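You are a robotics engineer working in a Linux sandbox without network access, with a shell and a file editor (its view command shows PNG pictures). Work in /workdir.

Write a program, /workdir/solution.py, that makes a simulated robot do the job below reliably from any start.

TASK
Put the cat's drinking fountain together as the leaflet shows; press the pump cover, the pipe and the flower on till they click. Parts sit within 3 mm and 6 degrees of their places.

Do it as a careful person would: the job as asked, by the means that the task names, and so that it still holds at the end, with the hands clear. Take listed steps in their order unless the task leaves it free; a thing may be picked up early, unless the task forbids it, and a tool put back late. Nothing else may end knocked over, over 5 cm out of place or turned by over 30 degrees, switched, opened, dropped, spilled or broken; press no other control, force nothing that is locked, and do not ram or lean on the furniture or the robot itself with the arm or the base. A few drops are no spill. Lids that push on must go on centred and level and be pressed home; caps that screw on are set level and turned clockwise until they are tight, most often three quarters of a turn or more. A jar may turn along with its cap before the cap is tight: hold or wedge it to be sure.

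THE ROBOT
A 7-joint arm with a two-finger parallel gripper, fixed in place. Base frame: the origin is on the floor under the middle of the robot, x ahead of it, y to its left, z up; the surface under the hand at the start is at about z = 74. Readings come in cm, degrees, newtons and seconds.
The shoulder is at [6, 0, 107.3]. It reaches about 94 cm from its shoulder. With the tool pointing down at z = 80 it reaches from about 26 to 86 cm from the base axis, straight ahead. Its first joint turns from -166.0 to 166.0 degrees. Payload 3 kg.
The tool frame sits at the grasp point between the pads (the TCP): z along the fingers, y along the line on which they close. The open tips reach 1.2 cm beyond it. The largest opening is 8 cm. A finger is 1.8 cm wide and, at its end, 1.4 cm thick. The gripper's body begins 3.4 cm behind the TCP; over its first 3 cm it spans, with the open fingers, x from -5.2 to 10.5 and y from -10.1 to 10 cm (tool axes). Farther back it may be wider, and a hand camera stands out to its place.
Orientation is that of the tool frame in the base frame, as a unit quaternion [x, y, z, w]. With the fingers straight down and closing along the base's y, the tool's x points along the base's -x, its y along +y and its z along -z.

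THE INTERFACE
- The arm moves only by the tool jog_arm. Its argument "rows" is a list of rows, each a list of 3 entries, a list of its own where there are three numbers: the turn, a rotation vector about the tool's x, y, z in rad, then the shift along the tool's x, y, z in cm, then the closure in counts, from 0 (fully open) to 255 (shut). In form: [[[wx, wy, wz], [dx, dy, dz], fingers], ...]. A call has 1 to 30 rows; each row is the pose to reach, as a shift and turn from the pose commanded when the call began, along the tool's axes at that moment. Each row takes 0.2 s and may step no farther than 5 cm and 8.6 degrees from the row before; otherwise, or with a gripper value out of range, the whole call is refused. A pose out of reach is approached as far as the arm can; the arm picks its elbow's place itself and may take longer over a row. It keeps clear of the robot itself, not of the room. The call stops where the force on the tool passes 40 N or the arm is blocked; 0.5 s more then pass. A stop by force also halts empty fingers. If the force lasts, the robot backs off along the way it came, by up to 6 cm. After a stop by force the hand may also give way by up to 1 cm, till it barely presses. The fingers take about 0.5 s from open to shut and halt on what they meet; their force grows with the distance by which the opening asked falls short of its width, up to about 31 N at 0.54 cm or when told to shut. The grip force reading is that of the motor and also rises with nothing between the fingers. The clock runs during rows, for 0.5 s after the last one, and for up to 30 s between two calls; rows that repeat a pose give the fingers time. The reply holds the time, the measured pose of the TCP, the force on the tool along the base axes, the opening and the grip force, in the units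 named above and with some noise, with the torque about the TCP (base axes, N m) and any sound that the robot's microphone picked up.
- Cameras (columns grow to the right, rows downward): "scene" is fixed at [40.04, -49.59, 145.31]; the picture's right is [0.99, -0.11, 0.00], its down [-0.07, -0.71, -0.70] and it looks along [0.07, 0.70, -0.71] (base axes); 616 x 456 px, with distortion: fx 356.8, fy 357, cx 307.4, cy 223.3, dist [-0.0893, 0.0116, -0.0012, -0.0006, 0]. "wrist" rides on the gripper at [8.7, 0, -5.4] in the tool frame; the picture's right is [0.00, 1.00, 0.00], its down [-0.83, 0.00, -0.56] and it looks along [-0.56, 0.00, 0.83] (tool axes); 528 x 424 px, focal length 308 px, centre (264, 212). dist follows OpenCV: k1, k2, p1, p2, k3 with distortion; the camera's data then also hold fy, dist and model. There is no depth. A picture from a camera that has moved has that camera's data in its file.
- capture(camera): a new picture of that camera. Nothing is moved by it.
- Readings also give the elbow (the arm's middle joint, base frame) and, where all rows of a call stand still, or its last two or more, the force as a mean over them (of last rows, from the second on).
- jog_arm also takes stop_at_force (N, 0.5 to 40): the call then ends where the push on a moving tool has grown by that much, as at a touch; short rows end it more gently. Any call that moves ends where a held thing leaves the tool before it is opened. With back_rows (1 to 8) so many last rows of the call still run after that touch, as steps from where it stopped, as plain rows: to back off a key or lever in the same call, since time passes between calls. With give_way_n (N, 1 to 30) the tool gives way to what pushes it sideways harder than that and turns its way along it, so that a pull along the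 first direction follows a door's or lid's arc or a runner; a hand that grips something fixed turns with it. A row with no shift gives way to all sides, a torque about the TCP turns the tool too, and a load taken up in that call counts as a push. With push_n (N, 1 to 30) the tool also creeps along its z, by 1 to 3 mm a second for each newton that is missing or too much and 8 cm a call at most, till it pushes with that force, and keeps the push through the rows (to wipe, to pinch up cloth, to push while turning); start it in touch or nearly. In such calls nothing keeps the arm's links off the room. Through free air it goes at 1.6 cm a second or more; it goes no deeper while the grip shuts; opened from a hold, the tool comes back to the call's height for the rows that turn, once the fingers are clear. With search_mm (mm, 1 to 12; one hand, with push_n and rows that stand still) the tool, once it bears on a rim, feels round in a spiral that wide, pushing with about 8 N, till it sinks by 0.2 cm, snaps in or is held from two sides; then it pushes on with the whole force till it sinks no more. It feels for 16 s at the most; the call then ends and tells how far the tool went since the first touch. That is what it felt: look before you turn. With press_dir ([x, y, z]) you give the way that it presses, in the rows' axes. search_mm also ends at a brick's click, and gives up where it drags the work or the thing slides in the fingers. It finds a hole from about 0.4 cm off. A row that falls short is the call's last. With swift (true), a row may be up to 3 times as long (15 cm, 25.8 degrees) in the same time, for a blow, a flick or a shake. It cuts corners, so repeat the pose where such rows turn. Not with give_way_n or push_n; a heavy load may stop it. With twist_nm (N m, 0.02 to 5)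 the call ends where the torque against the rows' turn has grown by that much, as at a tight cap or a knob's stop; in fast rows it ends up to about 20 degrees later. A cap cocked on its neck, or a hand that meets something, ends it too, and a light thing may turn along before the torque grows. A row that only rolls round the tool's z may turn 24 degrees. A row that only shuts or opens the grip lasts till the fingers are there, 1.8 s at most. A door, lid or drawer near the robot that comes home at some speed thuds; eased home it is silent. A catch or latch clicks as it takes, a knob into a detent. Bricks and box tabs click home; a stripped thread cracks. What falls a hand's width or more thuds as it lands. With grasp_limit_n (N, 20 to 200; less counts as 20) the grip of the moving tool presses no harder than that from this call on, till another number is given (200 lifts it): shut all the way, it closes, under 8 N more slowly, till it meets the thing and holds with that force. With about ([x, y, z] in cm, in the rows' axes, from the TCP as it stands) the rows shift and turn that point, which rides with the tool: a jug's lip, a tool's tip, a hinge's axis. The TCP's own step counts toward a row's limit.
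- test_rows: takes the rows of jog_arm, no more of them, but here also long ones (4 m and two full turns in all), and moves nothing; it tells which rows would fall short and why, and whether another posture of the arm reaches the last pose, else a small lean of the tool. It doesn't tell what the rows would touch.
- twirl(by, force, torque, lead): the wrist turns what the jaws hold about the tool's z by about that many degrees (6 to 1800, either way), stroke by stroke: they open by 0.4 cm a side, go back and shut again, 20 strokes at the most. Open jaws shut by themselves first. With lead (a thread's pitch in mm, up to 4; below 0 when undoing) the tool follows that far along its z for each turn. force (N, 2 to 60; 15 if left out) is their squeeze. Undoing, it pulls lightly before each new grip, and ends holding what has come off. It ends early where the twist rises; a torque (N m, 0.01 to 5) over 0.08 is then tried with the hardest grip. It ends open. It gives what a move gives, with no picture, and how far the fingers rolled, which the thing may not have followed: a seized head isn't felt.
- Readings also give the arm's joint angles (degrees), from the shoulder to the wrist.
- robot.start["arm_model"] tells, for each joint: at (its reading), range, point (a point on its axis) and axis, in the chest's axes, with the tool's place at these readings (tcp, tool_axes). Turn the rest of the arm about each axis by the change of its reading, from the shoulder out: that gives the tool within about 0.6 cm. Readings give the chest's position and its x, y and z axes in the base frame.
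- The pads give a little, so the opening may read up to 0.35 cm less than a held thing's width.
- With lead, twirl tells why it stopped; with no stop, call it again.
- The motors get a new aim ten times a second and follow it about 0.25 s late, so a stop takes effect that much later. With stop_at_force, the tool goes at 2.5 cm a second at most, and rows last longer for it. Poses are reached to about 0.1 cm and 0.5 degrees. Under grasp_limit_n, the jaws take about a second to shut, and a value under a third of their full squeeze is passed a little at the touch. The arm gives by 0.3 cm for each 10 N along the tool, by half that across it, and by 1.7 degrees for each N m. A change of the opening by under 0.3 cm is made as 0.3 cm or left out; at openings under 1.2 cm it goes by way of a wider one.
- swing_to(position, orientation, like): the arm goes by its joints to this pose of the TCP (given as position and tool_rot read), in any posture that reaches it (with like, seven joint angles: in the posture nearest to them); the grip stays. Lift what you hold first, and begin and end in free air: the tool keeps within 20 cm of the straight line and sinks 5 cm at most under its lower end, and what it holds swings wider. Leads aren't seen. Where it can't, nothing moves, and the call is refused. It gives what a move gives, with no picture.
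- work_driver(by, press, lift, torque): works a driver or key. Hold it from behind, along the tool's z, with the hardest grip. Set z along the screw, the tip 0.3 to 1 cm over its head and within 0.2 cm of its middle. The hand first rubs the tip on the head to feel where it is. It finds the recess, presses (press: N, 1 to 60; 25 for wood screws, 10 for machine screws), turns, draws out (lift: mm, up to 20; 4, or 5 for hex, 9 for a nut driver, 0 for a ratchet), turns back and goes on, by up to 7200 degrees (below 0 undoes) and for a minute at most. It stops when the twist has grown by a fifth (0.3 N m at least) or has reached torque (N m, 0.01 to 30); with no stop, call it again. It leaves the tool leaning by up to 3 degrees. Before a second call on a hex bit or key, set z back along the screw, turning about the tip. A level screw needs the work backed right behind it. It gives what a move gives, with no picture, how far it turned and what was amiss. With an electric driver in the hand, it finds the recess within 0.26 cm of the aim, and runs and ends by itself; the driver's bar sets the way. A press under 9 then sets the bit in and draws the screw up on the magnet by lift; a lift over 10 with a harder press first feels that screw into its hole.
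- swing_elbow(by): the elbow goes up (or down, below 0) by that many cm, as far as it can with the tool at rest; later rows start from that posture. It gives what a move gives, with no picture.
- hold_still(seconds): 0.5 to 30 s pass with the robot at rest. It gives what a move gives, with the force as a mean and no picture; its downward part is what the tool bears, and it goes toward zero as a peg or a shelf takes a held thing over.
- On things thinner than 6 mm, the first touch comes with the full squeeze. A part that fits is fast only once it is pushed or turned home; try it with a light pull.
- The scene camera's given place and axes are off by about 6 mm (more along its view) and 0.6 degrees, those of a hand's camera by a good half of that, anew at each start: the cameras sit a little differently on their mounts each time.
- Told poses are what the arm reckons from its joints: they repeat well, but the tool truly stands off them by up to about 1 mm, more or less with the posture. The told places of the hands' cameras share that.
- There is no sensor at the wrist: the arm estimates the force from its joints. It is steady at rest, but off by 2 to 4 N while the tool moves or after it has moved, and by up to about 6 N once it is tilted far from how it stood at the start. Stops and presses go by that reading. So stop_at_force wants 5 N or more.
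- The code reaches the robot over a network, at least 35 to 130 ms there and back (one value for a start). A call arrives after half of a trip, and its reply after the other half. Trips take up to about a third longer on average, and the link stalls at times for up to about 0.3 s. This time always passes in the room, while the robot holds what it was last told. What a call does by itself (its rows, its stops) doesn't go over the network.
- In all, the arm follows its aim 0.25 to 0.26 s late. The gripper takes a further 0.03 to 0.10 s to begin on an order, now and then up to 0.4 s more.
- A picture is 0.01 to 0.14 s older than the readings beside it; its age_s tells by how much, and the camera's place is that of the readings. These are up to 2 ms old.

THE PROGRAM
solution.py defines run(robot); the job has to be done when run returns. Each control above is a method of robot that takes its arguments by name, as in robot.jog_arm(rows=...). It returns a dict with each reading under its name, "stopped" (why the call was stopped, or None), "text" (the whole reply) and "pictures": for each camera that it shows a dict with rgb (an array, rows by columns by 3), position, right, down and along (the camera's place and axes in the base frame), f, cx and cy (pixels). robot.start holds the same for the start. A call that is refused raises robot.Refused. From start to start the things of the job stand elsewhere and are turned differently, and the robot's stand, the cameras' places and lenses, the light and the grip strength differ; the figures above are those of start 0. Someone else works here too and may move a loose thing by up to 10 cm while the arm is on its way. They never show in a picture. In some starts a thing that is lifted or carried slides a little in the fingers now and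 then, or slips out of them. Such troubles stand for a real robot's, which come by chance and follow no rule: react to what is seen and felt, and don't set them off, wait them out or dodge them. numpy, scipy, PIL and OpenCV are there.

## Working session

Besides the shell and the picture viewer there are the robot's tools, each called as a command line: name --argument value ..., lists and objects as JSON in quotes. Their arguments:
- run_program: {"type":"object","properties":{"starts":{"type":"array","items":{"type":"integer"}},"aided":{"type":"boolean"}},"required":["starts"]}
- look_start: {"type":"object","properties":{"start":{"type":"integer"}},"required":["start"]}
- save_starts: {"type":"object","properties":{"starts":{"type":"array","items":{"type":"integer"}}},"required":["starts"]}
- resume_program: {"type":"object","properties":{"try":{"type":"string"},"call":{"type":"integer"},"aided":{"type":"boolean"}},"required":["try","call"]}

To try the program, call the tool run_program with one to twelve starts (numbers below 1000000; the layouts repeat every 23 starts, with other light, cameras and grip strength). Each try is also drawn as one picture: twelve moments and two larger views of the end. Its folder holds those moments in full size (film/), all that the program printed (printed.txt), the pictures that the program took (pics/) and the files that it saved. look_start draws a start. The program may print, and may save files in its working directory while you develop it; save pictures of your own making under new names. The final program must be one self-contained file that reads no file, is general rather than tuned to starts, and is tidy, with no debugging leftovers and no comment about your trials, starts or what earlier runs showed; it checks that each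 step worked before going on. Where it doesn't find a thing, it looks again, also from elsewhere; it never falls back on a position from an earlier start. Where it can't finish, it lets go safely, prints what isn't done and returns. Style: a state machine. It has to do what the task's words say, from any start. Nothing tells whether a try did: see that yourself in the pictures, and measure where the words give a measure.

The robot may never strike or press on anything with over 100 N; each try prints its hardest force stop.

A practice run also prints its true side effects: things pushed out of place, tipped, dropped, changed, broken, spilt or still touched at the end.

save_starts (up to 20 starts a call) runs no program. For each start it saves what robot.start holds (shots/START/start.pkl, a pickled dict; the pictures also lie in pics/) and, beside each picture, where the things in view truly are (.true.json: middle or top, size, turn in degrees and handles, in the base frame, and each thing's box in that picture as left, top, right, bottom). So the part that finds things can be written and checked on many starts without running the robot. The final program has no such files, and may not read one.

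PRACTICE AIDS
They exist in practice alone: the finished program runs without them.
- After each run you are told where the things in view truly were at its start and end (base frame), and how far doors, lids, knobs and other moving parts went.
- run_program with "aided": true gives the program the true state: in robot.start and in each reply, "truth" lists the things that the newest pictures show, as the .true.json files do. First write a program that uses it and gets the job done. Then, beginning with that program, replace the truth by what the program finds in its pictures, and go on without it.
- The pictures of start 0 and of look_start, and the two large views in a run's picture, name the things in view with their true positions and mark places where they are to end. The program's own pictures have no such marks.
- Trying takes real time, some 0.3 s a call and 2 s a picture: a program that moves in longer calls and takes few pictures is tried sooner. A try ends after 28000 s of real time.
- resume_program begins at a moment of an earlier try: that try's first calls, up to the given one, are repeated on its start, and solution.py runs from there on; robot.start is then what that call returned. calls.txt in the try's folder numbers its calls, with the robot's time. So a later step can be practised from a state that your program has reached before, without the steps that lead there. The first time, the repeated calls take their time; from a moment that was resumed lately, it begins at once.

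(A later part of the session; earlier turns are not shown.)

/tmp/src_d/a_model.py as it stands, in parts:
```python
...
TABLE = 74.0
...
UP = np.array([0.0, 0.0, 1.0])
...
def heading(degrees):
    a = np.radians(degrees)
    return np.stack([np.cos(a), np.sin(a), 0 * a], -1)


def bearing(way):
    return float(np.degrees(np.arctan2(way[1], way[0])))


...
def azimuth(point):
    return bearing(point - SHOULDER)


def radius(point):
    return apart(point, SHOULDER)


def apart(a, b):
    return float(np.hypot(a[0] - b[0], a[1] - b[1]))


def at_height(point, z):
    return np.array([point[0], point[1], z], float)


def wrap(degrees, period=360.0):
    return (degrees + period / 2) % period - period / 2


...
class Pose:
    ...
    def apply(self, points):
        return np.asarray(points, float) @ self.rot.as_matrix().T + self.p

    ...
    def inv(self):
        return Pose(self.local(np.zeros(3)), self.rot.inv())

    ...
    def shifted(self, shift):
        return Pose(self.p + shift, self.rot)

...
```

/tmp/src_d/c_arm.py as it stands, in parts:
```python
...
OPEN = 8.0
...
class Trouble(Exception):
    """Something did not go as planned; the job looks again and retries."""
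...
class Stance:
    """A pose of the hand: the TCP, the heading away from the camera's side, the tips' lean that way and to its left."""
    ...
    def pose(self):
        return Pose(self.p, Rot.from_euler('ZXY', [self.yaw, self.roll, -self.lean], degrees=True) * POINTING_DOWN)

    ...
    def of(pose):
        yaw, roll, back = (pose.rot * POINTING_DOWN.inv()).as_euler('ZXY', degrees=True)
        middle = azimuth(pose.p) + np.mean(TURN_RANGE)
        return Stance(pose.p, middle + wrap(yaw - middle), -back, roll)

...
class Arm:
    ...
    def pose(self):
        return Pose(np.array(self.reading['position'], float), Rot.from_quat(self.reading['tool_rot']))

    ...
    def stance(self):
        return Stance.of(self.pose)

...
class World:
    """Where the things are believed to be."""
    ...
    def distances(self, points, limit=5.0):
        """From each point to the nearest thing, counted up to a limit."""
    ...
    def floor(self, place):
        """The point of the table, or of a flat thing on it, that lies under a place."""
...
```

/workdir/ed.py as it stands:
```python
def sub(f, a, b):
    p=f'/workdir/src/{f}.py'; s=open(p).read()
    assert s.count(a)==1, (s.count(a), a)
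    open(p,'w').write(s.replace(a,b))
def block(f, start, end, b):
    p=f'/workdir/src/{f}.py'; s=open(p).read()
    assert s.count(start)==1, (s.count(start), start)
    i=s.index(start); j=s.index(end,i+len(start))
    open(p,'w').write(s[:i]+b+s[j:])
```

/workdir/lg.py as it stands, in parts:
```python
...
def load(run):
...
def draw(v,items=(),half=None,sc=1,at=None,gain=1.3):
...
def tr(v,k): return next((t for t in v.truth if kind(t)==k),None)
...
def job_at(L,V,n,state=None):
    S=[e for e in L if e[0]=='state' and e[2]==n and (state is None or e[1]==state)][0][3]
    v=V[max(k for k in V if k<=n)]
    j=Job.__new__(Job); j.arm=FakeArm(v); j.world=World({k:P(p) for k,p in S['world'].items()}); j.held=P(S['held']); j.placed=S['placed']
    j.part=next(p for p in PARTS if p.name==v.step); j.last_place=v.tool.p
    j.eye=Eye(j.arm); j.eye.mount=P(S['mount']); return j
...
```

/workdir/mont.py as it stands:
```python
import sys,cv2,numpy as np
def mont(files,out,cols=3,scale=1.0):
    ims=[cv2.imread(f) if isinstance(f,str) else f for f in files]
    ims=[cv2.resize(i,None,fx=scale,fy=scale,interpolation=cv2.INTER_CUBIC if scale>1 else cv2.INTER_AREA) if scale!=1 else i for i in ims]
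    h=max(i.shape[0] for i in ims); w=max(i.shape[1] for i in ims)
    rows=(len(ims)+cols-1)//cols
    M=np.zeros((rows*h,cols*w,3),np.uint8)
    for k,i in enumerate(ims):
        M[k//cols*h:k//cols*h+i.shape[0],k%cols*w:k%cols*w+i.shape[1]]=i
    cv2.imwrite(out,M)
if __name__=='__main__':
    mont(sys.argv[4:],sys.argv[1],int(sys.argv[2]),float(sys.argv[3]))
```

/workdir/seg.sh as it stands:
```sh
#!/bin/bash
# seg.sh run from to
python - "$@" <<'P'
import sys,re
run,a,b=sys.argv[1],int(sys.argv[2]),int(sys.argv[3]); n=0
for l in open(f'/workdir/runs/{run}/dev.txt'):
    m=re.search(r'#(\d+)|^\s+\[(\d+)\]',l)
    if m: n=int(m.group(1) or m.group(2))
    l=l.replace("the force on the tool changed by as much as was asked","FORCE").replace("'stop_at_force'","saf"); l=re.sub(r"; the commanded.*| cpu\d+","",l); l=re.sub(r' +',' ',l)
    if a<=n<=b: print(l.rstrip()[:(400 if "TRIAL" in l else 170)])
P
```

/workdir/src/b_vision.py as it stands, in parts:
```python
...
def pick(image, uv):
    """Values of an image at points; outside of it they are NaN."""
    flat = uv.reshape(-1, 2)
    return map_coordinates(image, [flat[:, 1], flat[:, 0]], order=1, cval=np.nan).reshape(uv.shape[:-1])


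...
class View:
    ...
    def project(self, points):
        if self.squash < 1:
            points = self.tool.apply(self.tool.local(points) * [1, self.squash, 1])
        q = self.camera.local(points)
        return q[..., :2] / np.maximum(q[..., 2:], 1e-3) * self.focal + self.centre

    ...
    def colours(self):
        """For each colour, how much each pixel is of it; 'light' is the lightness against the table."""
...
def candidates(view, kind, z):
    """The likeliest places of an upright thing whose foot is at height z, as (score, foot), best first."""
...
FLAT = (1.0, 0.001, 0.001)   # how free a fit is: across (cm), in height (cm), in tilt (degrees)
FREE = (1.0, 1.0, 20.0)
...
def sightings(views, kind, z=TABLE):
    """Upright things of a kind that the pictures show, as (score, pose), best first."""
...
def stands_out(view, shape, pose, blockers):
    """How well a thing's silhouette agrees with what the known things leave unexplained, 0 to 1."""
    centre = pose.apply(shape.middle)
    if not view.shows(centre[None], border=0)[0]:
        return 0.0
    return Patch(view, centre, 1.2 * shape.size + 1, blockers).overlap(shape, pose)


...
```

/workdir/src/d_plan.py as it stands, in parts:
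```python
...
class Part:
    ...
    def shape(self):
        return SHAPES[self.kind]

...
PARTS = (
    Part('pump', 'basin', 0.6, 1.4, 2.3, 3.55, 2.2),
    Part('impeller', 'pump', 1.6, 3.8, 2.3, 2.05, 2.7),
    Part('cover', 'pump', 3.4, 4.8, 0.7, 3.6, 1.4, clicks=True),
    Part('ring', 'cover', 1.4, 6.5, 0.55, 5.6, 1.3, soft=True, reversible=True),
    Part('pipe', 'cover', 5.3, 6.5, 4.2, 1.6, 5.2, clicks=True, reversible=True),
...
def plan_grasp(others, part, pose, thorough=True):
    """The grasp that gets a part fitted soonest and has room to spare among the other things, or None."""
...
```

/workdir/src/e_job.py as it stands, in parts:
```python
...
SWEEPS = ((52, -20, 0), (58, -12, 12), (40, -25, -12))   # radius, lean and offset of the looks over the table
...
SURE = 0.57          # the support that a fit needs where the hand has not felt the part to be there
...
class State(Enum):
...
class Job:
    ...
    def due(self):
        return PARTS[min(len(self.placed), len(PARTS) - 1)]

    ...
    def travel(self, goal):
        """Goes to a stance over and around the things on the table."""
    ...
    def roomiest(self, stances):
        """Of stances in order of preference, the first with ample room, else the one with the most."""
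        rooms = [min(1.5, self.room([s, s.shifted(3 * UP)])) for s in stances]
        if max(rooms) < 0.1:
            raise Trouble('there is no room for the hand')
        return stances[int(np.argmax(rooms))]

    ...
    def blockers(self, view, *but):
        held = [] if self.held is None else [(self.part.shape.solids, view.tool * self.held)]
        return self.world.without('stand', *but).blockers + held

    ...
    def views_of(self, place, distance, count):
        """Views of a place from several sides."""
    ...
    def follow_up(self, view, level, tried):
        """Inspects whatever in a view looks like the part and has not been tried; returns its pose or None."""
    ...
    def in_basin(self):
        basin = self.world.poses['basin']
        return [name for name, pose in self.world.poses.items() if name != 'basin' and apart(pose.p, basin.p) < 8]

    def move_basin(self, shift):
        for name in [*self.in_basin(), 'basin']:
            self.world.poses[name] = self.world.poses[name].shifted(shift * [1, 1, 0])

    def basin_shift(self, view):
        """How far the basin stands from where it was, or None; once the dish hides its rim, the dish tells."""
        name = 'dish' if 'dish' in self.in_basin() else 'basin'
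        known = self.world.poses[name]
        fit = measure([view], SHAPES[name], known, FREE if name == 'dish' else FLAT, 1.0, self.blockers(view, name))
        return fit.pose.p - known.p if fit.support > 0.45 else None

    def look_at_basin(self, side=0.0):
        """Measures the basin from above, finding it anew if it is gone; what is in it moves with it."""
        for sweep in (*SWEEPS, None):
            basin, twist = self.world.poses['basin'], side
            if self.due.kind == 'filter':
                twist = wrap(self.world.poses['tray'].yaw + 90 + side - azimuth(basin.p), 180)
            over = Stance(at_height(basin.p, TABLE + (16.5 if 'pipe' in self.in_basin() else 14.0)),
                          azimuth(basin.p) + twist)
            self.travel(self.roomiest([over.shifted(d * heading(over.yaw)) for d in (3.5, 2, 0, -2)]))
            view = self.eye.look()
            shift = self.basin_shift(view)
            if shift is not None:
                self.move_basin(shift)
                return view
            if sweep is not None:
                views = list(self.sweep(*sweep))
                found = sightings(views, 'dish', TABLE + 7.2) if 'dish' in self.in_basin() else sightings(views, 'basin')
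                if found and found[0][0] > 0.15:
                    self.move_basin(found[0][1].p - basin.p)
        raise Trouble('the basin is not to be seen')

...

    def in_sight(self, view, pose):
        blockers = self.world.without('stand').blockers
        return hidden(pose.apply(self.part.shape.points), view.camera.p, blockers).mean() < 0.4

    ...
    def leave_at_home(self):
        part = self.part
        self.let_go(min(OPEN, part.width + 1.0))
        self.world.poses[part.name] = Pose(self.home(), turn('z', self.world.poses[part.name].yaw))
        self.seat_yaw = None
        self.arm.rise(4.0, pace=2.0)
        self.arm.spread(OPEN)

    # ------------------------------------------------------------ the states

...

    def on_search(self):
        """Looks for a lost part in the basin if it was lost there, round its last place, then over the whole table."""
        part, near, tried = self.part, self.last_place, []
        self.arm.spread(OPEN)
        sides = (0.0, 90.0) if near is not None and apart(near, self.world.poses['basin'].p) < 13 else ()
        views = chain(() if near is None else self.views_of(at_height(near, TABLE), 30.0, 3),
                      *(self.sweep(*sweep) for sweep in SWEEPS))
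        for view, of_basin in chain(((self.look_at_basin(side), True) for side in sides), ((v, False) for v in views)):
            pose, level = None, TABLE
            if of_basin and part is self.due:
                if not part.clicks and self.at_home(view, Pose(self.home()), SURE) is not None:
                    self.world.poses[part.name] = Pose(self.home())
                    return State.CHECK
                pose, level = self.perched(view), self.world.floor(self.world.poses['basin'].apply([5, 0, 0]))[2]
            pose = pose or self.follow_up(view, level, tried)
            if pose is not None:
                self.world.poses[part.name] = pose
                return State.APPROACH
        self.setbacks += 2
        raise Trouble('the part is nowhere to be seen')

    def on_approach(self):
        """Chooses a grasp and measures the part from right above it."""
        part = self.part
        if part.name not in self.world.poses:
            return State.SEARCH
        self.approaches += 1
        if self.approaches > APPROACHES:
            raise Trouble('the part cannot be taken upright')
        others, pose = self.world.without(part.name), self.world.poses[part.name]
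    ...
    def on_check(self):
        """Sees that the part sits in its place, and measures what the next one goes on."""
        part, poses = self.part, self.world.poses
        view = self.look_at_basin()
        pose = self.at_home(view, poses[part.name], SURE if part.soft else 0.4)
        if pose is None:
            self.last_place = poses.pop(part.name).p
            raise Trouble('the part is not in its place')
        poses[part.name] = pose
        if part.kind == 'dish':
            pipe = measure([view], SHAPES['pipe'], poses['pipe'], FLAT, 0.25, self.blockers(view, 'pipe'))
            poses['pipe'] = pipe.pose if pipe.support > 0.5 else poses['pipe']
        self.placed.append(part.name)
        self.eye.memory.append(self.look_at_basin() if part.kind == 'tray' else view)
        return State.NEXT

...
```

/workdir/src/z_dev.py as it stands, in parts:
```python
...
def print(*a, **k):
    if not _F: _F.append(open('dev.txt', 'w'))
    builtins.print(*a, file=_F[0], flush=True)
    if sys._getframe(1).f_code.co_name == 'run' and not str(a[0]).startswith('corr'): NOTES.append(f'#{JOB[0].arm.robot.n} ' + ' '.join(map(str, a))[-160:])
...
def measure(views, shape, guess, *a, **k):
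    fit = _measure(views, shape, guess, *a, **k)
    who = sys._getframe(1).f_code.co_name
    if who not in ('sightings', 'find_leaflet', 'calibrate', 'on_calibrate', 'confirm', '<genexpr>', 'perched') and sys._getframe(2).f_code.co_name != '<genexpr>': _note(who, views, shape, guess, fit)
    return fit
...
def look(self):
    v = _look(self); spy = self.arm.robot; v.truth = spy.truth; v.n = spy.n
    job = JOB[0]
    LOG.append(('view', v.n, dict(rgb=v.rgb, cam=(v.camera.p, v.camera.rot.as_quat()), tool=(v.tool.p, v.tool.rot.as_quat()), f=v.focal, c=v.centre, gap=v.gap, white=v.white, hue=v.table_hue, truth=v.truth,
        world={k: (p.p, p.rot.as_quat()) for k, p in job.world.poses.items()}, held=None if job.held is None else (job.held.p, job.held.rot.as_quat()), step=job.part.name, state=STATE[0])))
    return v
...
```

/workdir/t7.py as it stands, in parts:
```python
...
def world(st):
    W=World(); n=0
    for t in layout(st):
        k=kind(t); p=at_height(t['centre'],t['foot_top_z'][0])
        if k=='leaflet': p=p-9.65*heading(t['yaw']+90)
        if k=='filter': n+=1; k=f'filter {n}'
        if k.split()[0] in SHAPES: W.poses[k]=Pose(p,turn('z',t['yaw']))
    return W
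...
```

run_program --starts '[46,48,51,55]' --aided true

```text
start 46: the program ran to its end; ended at 1078 s after 601 calls; force stops 0; side effects: none; picture: runs/044_start46/film.png
truly, at the start (base frame, cm): fountain basin middle [54.6, 9.1, 77.9], turned -100.0 degrees; fountain pump middle [61.4, 59.8, 75.6], turned -137.0 degrees; pump impeller middle [72.3, 34.3, 75.6], turned 36.0 degrees; foam ring middle [37.7, 50.2, 75.1], turned -175.0 degrees; filter tray middle [58.4, -12.9, 75.0], turned 91.0 degrees; carbon filter middle [66.4, -28.5, 74.7], turned 6.0 degrees; carbon filter middle [79.3, -9.3, 74.7], turned 95.0 degrees; drinking dish middle [54.5, 30.5, 75.4], turned 84.0 degrees; pump cover middle [71.6, 8.1, 75.5], turned 102.0 degrees; riser pipe middle [71.0, 44.4, 77.7], turned -87.0 degrees; flower spout middle [45.5, -25.8, 75.2], turned 103.0 degrees
truly, at the end (base frame, cm): fountain basin middle [54.3, 9.1, 77.9], turned -102.0 degrees; drinking dish middle [54.4, 9.2, 82.6], turned 44.0 degrees; flower spout middle [54.4, 9.1, 85.5], turned -179.0 degrees; leaflet middle [91.1, 21.1, 87.3], turned -79.0 degrees; drying stand middle [67.4, 44.3, 75.1], turned -177.0 degrees
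#55 pump: D | #79 pump: the part left the fingers | #98 impeller: D | #167 cover: D | #258 ring: D | #324 pipe: D | #372 tray: D | #428 filter 1: D | #474 filter 2: D | #524 dish: D | #567 flower: D | #601 The fountain is assembled.

start 48: the program ran to its end; ended at 1886 s after 923 calls; force stops 0; side effects: none; picture: runs/044_start48/film.png
truly, at the start (base frame, cm): fountain basin middle [56.5, 20.3, 77.9], turned -58.0 degrees; fountain pump middle [59.0, 58.9, 75.6], turned -42.0 degrees; pump impeller middle [71.6, 35.3, 75.6], turned -23.0 degrees; foam ring middle [31.2, 55.1, 75.1], turned -145.0 degrees; filter tray middle [71.9, 4.9, 75.0], turned -167.0 degrees; carbon filter middle [56.8, -19.5, 74.7], turned 122.0 degrees; carbon filter middle [70.8, -16.6, 74.7], turned 107.0 degrees; drinking dish middle [43.7, 37.7, 75.4], turned -49.0 degrees; pump cover middle [88.5, 12.5, 75.5], turned -67.0 degrees; riser pipe middle [49.7, 62.9, 77.7], turned -53.0 degrees; flower spout middle [81.0, -17.8, 75.2], turned 172.0 degrees; drying stand middle [46.9, 60.8, 75.1], turned -143.0 degrees
truly, at the end (base frame, cm): fountain basin middle [56.5, 20.3, 77.9], turned -58.0 degrees; filter tray middle [56.5, 20.4, 80.6], turned -142.0 degrees; carbon filter middle [60.2, 23.2, 80.8], turned 36.0 degrees; carbon filter middle [53.0, 17.6, 80.8], turned 160.0 degrees; drinking dish middle [55.9, 21.8, 86.0], turned -68.0 degrees; flower spout middle [81.0, -17.8, 75.2], turned 172.0 degrees; leaflet middle [84.2, 40.6, 87.3], turned -61.0 degrees
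#42 pump: D | #88 impeller: D | #93 impeller: the hand cannot get at the part | #98 impeller: the hand cannot get at the part | #103 impeller: the hand cannot get at the part | #108 impeller: the hand cannot get at the part | #113 impeller: the hand cannot get at the part | #214 cover: D | #266 ring: D | #326 pipe: D | #370 tray: D | #419 filter 1: D | #464 filter 2: D | #512 dish: D | #564 dish: the basin is not to be seen | #615 dish: the basin is not to be seen | #667 dish: the basin is not to be seen | #718 dish: the basin is not to be seen | #770 dish: the basin is not to be seen | #822 dish: the basin is not to be seen | #873 dish: the basin is not to be seen | #922 dish: the basin is not to be seen | #923 Not done: dish, flower

start 51: the program ran to its end; ended at 713 s after 122 calls; force stops 0; side effects: none; picture: runs/044_start51/film.png
truly, at the start (base frame, cm): fountain basin middle [58.3, -19.2, 77.9], turned -100.0 degrees; fountain pump middle [55.8, 23.1, 75.6], turned 155.0 degrees; pump impeller middle [45.3, 13.5, 75.6], turned 16.0 degrees; foam ring middle [76.1, -8.7, 75.1], turned -171.0 degrees; filter tray middle [50.9, -44.4, 75.0], turned -171.0 degrees; carbon filter middle [67.2, -60.9, 74.7], turned -53.0 degrees; carbon filter middle [49.6, -65.0, 74.7], turned 45.0 degrees; drinking dish middle [62.6, 3.4, 75.4], turned -104.0 degrees; pump cover middle [68.2, -46.0, 75.5], turned 153.0 degrees; riser pipe middle [82.5, 15.7, 77.7], turned -130.0 degrees; flower spout middle [67.1, -39.1, 75.2], turned 178.0 degrees
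truly, at the end (base frame, cm): fountain basin middle [58.3, -19.2, 77.9], turned -100.0 degrees; fountain pump middle [58.4, -19.2, 76.2], turned 126.0 degrees; pump impeller middle [51.1, -5.5, 74.9], turned 3.0 degrees; foam ring middle [76.1, -8.7, 75.1], turned -171.0 degrees; filter tray middle [50.9, -44.4, 75.0], turned -171.0 degrees; carbon filter middle [67.2, -60.9, 74.7], turned -53.0 degrees; carbon filter middle [49.6, -65.0, 74.7], turned 45.0 degrees; drinking dish middle [62.6, 3.4, 75.4], turned -104.0 degrees; pump cover middle [68.2, -46.0, 75.5], turned 153.0 degrees; riser pipe middle [82.5, 15.7, 77.7], turned -130.0 degrees; flower spout middle [67.1, -39.1, 75.2], turned 178.0 degrees; leaflet middle [91.5, -21.2, 87.3], turned -92.0 degrees
#39 pump: D | #81 impeller: D | #86 impeller: the hand cannot get at the part | #91 impeller: the hand cannot get at the part | #96 impeller: the hand cannot get at the part | #101 impeller: the hand cannot get at the part | #106 impeller: the hand cannot get at the part | #111 impeller: the hand cannot get at the part | #116 impeller: the hand cannot get at the part | #121 impeller: the hand cannot get at the part | #122 Not done: impeller, cover, ring, pipe, tray, filter 1, filter 2, dish, flower

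start 55: the program ran to its end; ended at 1288 s after 613 calls; force stops 0; side effects: none; picture: runs/044_start55/film.png
truly, at the start (base frame, cm): fountain basin middle [57.3, 6.0, 77.9], turned -74.0 degrees; fountain pump middle [70.0, 46.7, 75.6], turned -76.0 degrees; pump impeller middle [35.4, 17.8, 75.6], turned 7.0 degrees; foam ring middle [69.0, 27.9, 75.1], turned 97.0 degrees; filter tray middle [52.7, -15.6, 75.0], turned 18.0 degrees; carbon filter middle [70.5, -33.8, 74.7], turned -89.0 degrees; carbon filter middle [79.4, -30.9, 74.7], turned -92.0 degrees; drinking dish middle [50.9, 28.0, 75.4], turned -80.0 degrees; pump cover middle [70.8, -9.0, 75.5], turned -40.0 degrees; riser pipe middle [61.7, 45.1, 77.7], turned -103.0 degrees; flower spout middle [59.2, -30.2, 75.2], turned 62.0 degrees; drying stand middle [58.3, 45.8, 75.1], turned 167.0 degrees
truly, at the end (base frame, cm): fountain basin middle [57.3, 6.0, 77.9], turned -74.0 degrees; carbon filter middle [67.7, 0.1, 74.7], turned -165.0 degrees; drinking dish middle [57.4, 6.0, 82.6], turned -105.0 degrees; flower spout middle [57.3, 6.0, 85.5], turned 109.0 degrees; leaflet middle [89.8, 13.8, 87.3], turned -78.0 degrees
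#41 pump: D | #84 impeller: D | #89 impeller: the hand cannot get at the part | #94 impeller: the hand cannot get at the part | #99 impeller: the hand cannot get at the part | #104 impeller: the hand cannot get at the part | #194 cover: D | #242 ring: D | #302 pipe: D | #389 tray: D | #442 filter 1: D | #456 filter 1: the fingers closed to 0.0 cm | #491 filter 2: D | #535 dish: D | #581 flower: D | #613 The fountain is assembled.
```

```bash
cd /workdir; ./seg.sh 044_start55 440 464 | grep -v basin_shift | cut -c1-135; python - <<'P'
from lg import *
for run,n in (('044_start48',93),('044_start51',86),('044_start55',89)):
    L,V=load(run); j=job_at(L,V,n); pose=j.world.poses['impeller']; m=pose.apply([0,0,1.6])
    print(run,'r%.0f'%radius(m),'axis',round(wrap(bearing(pose.axis)-azimuth(m))),[(k,round(d,1),round(wrap(bearing(p.p-m)-azimuth(m)))) for k,p in j.world.poses.items() if k!='impeller' and (d:=float(World({k:p}).distances(m[None],12)[0]))<12])
P
grep -h "on_grasp impeller #\|on_drag\|on_grasp dish #" runs/044_start{48,55}/dev.txt | cut -c1-120
```

```text
 #441 t1019 {} [62.33, 4.89, 85.87] F[-2.6, 1.7, -1.2] gap 5.23 0.1 ['heard: thud']
DROP filter 1 [64.47 2.66 85.88]
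filter 1: D
on_recover filter 1 #442 t1021
on_approach filter 1 #443 t1023
on_search filter 1 #443 t1023
 [445] at_home filter sup 0.59 d [-0.35 -0.22 -0. ] tilt 0.0 tool [ 3.76 -4.42 10.45] err [-6.08 4.93 6.05] ttilt 180
 [445] recognise filter sup 0.16 d [ 2.21 -0.95 2.19] tilt 90.0 tool [ 7.81 -11.54 14.24] err [ 0.99 -0.28 1.49] ttilt 180
 [447] at_home filter sup 0.53 d [-0.3 0. 0. ] tilt 0.0 tool [-0.9 0. 10.5] err [-6.07 5.15 6.05] ttilt 180
on_approach filter 1 #447 t1036
 [449] on_find filter sup 0.77 d [ 0.08 -0.07 0. ] tilt 9.0 tool [-0.14 -0.08 12.05] err [-6.06 5.1 6. ] ttilt 180
on_grasp filter 1 #449 t1041 grasp [55.87 5.34 82. -4.98 0. 0. ] n0
 #451 t1046 {saf: 8.0} [61.62, 5.23, 81.95] F[-1.0, 1.7, -0.2] gap 6.01 0.0 []
filter 1: the fingers closed to 0.0 cm
on_recover filter 1 #456 t1051
on_approach filter 1 #457 t1053
on_search filter 1 #457 t1053
 [459] at_home filter sup 0.64 d [-0.11 -0.02 -0. ] tilt 0.0 tool [ 3.45 -4.57 10.59] err [-5.84 5.12 6.05] ttilt 180
on_check filter 1 #459 t1058
 [460] at_home filter sup 0.66 d [-0.11 -0.03 0. ] tilt 0.0 tool [ 3.46 -4.58 10.59] err [-5.83 5.11 6.05] ttilt 180
on_next filter 1 #460 t1058
on_approach filter 2 #460 t1058
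 [462] on_find filter sup 0.92 d [-0.13 -0.03 0. ] tilt 0.0 tool [ 1.59 -0.08 11.26] err [0.03 0.04 0.05] ttilt 0
on_grasp filter 2 #462 t1064 grasp [ 79.6 -22.79 75.52 0.05 8. 0. ] n1
 #464 t1068 {saf: 8.0} [79.36, -30.83, 75.5] F[-1.1, 1.1, 0.1] gap 5.59 0.1 []
044_start48 r54 axis 178 [('basin', 1.0, 22), ('pump', 0.0, 23)]
044_start51 r56 axis 55 [('basin', 1.0, -149), ('pump', 0.0, -148)]
044_start55 r51 axis 101 [('basin', 1.0, -60), ('pump', 0.0, -60)]
on_grasp impeller #75 t125 cpu11 grasp [ 74.49  28.38  77.5  -10.02   0.     0.  ] n0
on_grasp impeller #134 t612 cpu421 grasp [ 68.32  27.47  75.68  33.43 -26.     0.  ] n2
on_grasp impeller #156 t647 cpu422 grasp [ 67.34  30.46  75.7   59.92 -43.     0.  ] n1
on_grasp impeller #176 t684 cpu424 grasp [ 64.63  33.7   77.5  184.99   0.     0.  ] n0
on_grasp dish #500 t1191 cpu449 grasp [53.34 45.04 76.9  -4.99  0.    0.  ] n0
on_grasp impeller #71 t127 cpu12 grasp [34.41 31.15 77.5   0.06  0.    0.  ] n0
on_grasp impeller #113 t505 cpu352 grasp [ 38.89  19.31  75.52 -34.9    0.     0.  ] n2
on_grasp impeller #140 t556 cpu354 grasp [ 38.67  38.49  75.65 120.17  20.     0.  ] n1
on_grasp impeller #158 t587 cpu354 grasp [39.67 40.57 77.5  -0.37  0.    0.  ] n0
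on_grasp dish #524 t1160 cpu387 grasp [52.88 32.02 76.9  -0.01  0.    0.  ] n0
on_grasp dish #542 t1183 cpu388 grasp [52.7  31.13 76.9   0.03  0.    0.  ] n0
```

```bash
cd /workdir; python - <<'P'
from ed import *
block('b_vision','def likeness(','def candidates(','''def colour_match(view, shape, feet, rot=Rot.identity()):
    """How well the picture has the colours of a thing at each of these places, 0 to 1."""
    towards = rot.inv().apply(view.camera.p - feet)
    towards = np.degrees(np.arctan2(towards[:, 1], towards[:, 0]))[:, None]
    score = np.ones(len(feet))
    for r, z, arc, colour, light in shape.patches:
        angles = towards + arc * ((np.arange(14) + 0.5) / 14 - 0.5)
        uv = view.project(feet[:, None] + (r * heading(angles) + z * UP) @ rot.as_matrix().T)
        score *= np.nan_to_num(pick(view.colours[colour], uv), nan=0.5).mean(1)
        if light is not None:
            seen = np.nan_to_num(pick(view.colours['light'], uv), nan=light).mean(1)
            score *= 1 / (1 + ((seen - light) / (0.45 + 0.25 * abs(light))) ** 4)
    return score


def likeness(view, shape, feet):
    """How well an upright thing on the table at each of these places would explain the picture, 0 to 1."""
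    away = feet - view.camera.p
    away = np.degrees(np.arctan2(away[:, 1], away[:, 0]))[:, None]
    r, near, far = shape.surround
    angles = np.arange(20) * 18.0
    heights = near + (far - near) * np.clip(0.5 + np.cos(np.radians(angles)), 0, 1)
    uv = view.project(feet[:, None] + r * heading(away + angles) + np.outer(heights, UP))
    return colour_match(view, shape, feet) * np.nan_to_num(pick(view.colours['ground'], uv), nan=0.5).mean(1) ** 2


''')
P
cat > t29.py <<'P'
from lg import *
import collections
D=collections.defaultdict(list)
for run in sys.argv[1:]:
    L,V=load(run); mem=[]
    for e in L:
        if e[0]=='state' and e[1]=='on_next':
            k=len(e[3]['placed']); ns=[n for n in V if n<=e[2]]
            for true,i in ((1,k-1),(0,k)):
                if not 0<=i<10: continue
                v=V[ns[-2] if true and i==5 else ns[-1]]
                j=job_at(L,V,e[2],'on_next'); j.placed=j.placed[:i]; j.part=part=PARTS[i]
                home=j.world.poses[part.name] if true else Pose(j.home())
                v=replace(v,before=v if not true else mem[-1])
                freedom = FREE if part.wide else (1.0, 0.3, 0.001) if part.soft else FLAT
                b=j.blockers(v,part.name); f=measure([v],part.shape,home,freedom,0.4,b)
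                D[part.kind,true].append((f.support,colour_match(v,part.shape,f.pose.p[None])[0],stands_out(v,part.shape,f.pose,b)))
            mem.append(V[ns[-1]])
for k in dict.fromkeys(p.kind for p in PARTS): print(k,'true min',np.min(D[k,1],0),'false max',np.max(D[k,0],0))
P
python t29.py 043_start{28,30,31,32,33,34} 039_start{3,6,24,25,27} 044_start46
```

```text
pump true min [0.61 0.02 0.66] false max [0.54 0.   0.02]
impeller true min [0.57 0.38 0.51] false max [0.31 0.   0.06]
cover true min [0.91 0.61 0.82] false max [0.48 0.   0.02]
ring true min [0.67 0.69 0.42] false max [0.46 0.84 0.02]
pipe true min [0.93 0.44 0.65] false max [0.18 0.64 0.06]
tray true min [0.9  0.62 0.93] false max [0.   0.   0.01]
filter true min [0.63 0.64 0.61] false max [0.63 0.17 0.01]
dish true min [1.   0.68 0.89] false max [0.   0.52 0.01]
flower true min [0.84 0.93 0.87] false max [0.18 0.   0.01]
```

```bash
cd /workdir; python - <<'P'
from ed import *
old=open('/tmp/src_d/b_vision.py').read()
block('b_vision','def colour_match(','def candidates(',old[old.index('def likeness('):old.index('def candidates(')])
block('e_job','    def look_at_basin(','    def in_sight(','''    def over_basin(self):
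        """A view from above the basin, and whether the basin shows in it; what is in the basin moves with it."""
        basin, twist = self.world.poses['basin'], 0.0
        if self.due.kind == 'filter':
            twist = wrap(self.world.poses['tray'].yaw + 90 - azimuth(basin.p), 180)
        over = Stance(at_height(basin.p, TABLE + (16.5 if 'pipe' in self.in_basin() else 14.0)),
                      azimuth(basin.p) + twist)
        self.travel(self.roomiest([over.shifted(d * heading(over.yaw)) for d in (3.5, 2, 0, -2)]))
        view = self.eye.look()
        shift = self.basin_shift(view)
        if shift is not None:
            self.move_basin(shift)
        return view, shift is not None

    def look_at_basin(self):
        """A view of the basin from above; if it is gone, it is found anew."""
        view, seen = self.over_basin()
        for sweep in SWEEPS:
            if not seen:
                kind, z = ('dish', self.world.poses['dish'].p[2]) if 'dish' in self.in_basin() else ('basin', TABLE)
                found = sightings(list(self.sweep(*sweep)), kind, z)
                if found and found[0][0] > 0.15:
                    self.move_basin(found[0][1].p - self.world.poses['basin'].p)
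                view, seen = self.over_basin()
        if not seen:
            raise Trouble('the basin is not to be seen')
        return view

    def is_new(self, view, pose):
        """Whether the due part at a pose accounts for what has changed in the basin since the last one went in."""
        return stands_out(view, self.due.shape, pose, self.blockers(view, self.due.name)) > 0.25

    def at_home(self, view, home, support):
        """The pose of the due part if a view of the basin shows it in its place, else None."""
        part = self.due
        freedom = FREE if part.wide else (1.0, 0.3, 0.001) if part.soft else FLAT
        fit = measure([view], part.shape, home, freedom, 0.4, self.blockers(view, part.name))
        there = fit.support > support and np.linalg.norm(fit.pose.p - home.p) < 0.36 and fit.pose.tilt < 4
        return fit.pose if there and self.is_new(view, fit.pose) else None

    def perched(self, view):
        """The pose of the due part if a view of the basin shows it caught above its place, else None."""
        part, blockers = self.due, self.blockers(view)
        tilts, spread = ((8, 16, 24), 6.0) if part.wide else ((15, 32, 50), 0.7)
        rots = Rot.from_euler('ZY', [(0, 0), *product(range(0, 360, 30), tilts)], degrees=True)
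        feet = [at_height(self.home(), TABLE + z) for z in np.arange(part.entry, part.seat, -0.7)[:5]]
        fits = [measure([view], part.shape, Pose(*guess), FREE, spread, blockers) for guess in product(feet, rots)]
        fit = max(measure([view], part.shape, fit.pose, FREE, 0.0, blockers) for fit in sorted(fits)[-4:])
        return fit.pose if fit.support > SURE and self.is_new(view, fit.pose) else None

''')
block('e_job','    def on_search(self):','    def on_approach(','''    def on_search(self):
        """Looks for a lost part in the basin if it was lost there, round its last place, then over the whole table."""
        part, near, basin = self.part, self.last_place, self.world.poses['basin']
        pose, tried = None, []
        self.arm.spread(OPEN)
        if part is self.due and near is not None and apart(near, basin.p) < 13:
            view, _ = self.over_basin()
            if not part.clicks and self.at_home(view, Pose(self.home()), SURE) is not None:
                self.world.poses[part.name] = Pose(self.home())
                return State.CHECK
            pose = self.perched(view) or self.follow_up(view, self.world.floor(basin.apply([5, 0, 0]))[2], tried)
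        views = chain(() if near is None else self.views_of(at_height(near, TABLE), 30.0, 3),
                      *(self.sweep(*sweep) for sweep in SWEEPS))
        pose = pose or next(filter(None, (self.follow_up(view, TABLE, tried) for view in views)), None)
        if pose is None:
            self.setbacks += 2
            raise Trouble('the part is nowhere to be seen')
        self.world.poses[part.name] = pose
        return State.APPROACH

''')
sub('e_job','''            self.arm.spread(OPEN)
            self.look_at_basin()
''','''            self.arm.spread(OPEN)
            self.eye.memory.append(self.look_at_basin())
''')
sub('e_job',"self.look_at_basin() if part.kind == 'tray' else view","self.look_at_basin() if (part.kind == 'filter') != (self.due.kind == 'filter') else view")
P
cat > t30.py <<'P'
from lg import *
L,V=load('044_start48'); n=min(k for k in V if k>512); v=V[n]; j=job_at(L,V,513); print(n,tr(v,'dish'),Stance.of(v.tool).polar)
t=time.time(); p=j.perched(v); print(time.time()-t, p and (p.apply([0,0,1.4]),p.tilt))
if p:
    g=plan_grasp(j.world,j.part,p); print(g and (g.stance.polar,g.regrasps))
mont([draw(v,[('dish',p)] if p else [],sc=0.8)],'/tmp/a.png',1)
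P
python t30.py
```

```text
515 {'name': 'drinking dish', 'centre': [55.9, 21.8, 86.0], 'size': [17.8, 17.8, 2.8], 'yaw': -68.0, 'tilt': 20, 'foot_top_z': [81.4, 90.5]} [57.9  21.91 90.5  -0.01 -0.03 -0.37]
2.5144600868225098 (array([55.82, 21.85, 85.97]), 20.426495367909272)
(array([ 54.4 ,  24.05,  87.3 , -89.  ,   0.  ,   0.  ]), 1)
```

```bash
cd /workdir && ls && cat build.sh && wc -l src/* && cat xdrop.py
```

```text
allparts.pkl
build.sh
cal0.npy
calib0.py
calib1.py
calib2.py
ed.py
explore1.py
explore2.py
explore3.py
explore4.py
explore5.py
explore6.py
geo.py
geofit.py
layouts.py
lg.py
lib.py
lib2.py
mech1.py
mech2.py
mech3.py
mech4.py
mkres.py
mont.py
mv.py
off.py
ov.py
pics
runs
rz.py
seg.sh
sh.py
shots
sm.sh
solution.py
src
src_old
start0
t1.py
t10.py
t11.py
t12.py
t13.py
t2.py
t20.py
t21.py
t22.py
t23.py
t24.py
t25.py
t26.py
t27.py
t28.py
t29.py
t3.py
t30.py
t4.py
t5.py
t6.py
t7.py
t8.py
t9.py
x0.py
x1.py
xa.py
xa2.py
xa24.py
xb.py
xdrop.py
xrig.py
#!/bin/bash
cd /workdir
S="src/a_model.py src/b_vision.py src/c_arm.py src/d_plan.py src/e_job.py"
if [ "$1" = final ]; then cat $S > solution.py
else cat $S src/z_dev.py $1 > solution.py; fi
python -c "import solution" && wc -l solution.py
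   292 src/a_model.py
   500 src/b_vision.py
   360 src/c_arm.py
   177 src/d_plan.py
   733 src/e_job.py
    91 src/z_dev.py
  2153 total
CAP = 1500
_rng = np.random.default_rng()
BUDGET = {p.name: int(_rng.uniform(1, 38)) for p in PARTS}
_jog = Arm.jog
def jog(self, poses, **o):
    job = JOB[0]; n = job.part.name
    if job.held is not None and STATE[0] in ('on_carry', 'on_set_down') and BUDGET[n] is not None and not o:
        k = BUDGET[n]
        near = [i for i, p in enumerate(poses) if apart(p.p, job.world.poses['basin'].p) < 12.5]
        if near and 'tray' not in job.placed: k = min(k, near[0])
        if k < len(poses):
            BUDGET[n] = None
            if k > 20: _jog(self, poses[:k - 10]); poses = poses[k - 10:]; k = 10
            base = self.pose.inv(); wide = self.counts_for(min(8, self.gap + (3.5 if job.part.soft else 1.0)))
            use = (poses + [poses[-1]] * 3)[:k + 3]; use += [use[-1]] * 3
            rows = [[(base * p).rot.as_rotvec().tolist(), (base * p).p.tolist(), 255 if i < k else wide] for i, p in enumerate(use)]
            self.call('jog_arm', rows=rows); self.hold(4)
            print('DROP', n, poses[k].p); raise Slipped('D')
        BUDGET[n] -= len(poses) + 2
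        BUDGET[n] = max(BUDGET[n], 0)
    return _jog(self, poses, **o)
Arm.jog = jog
```

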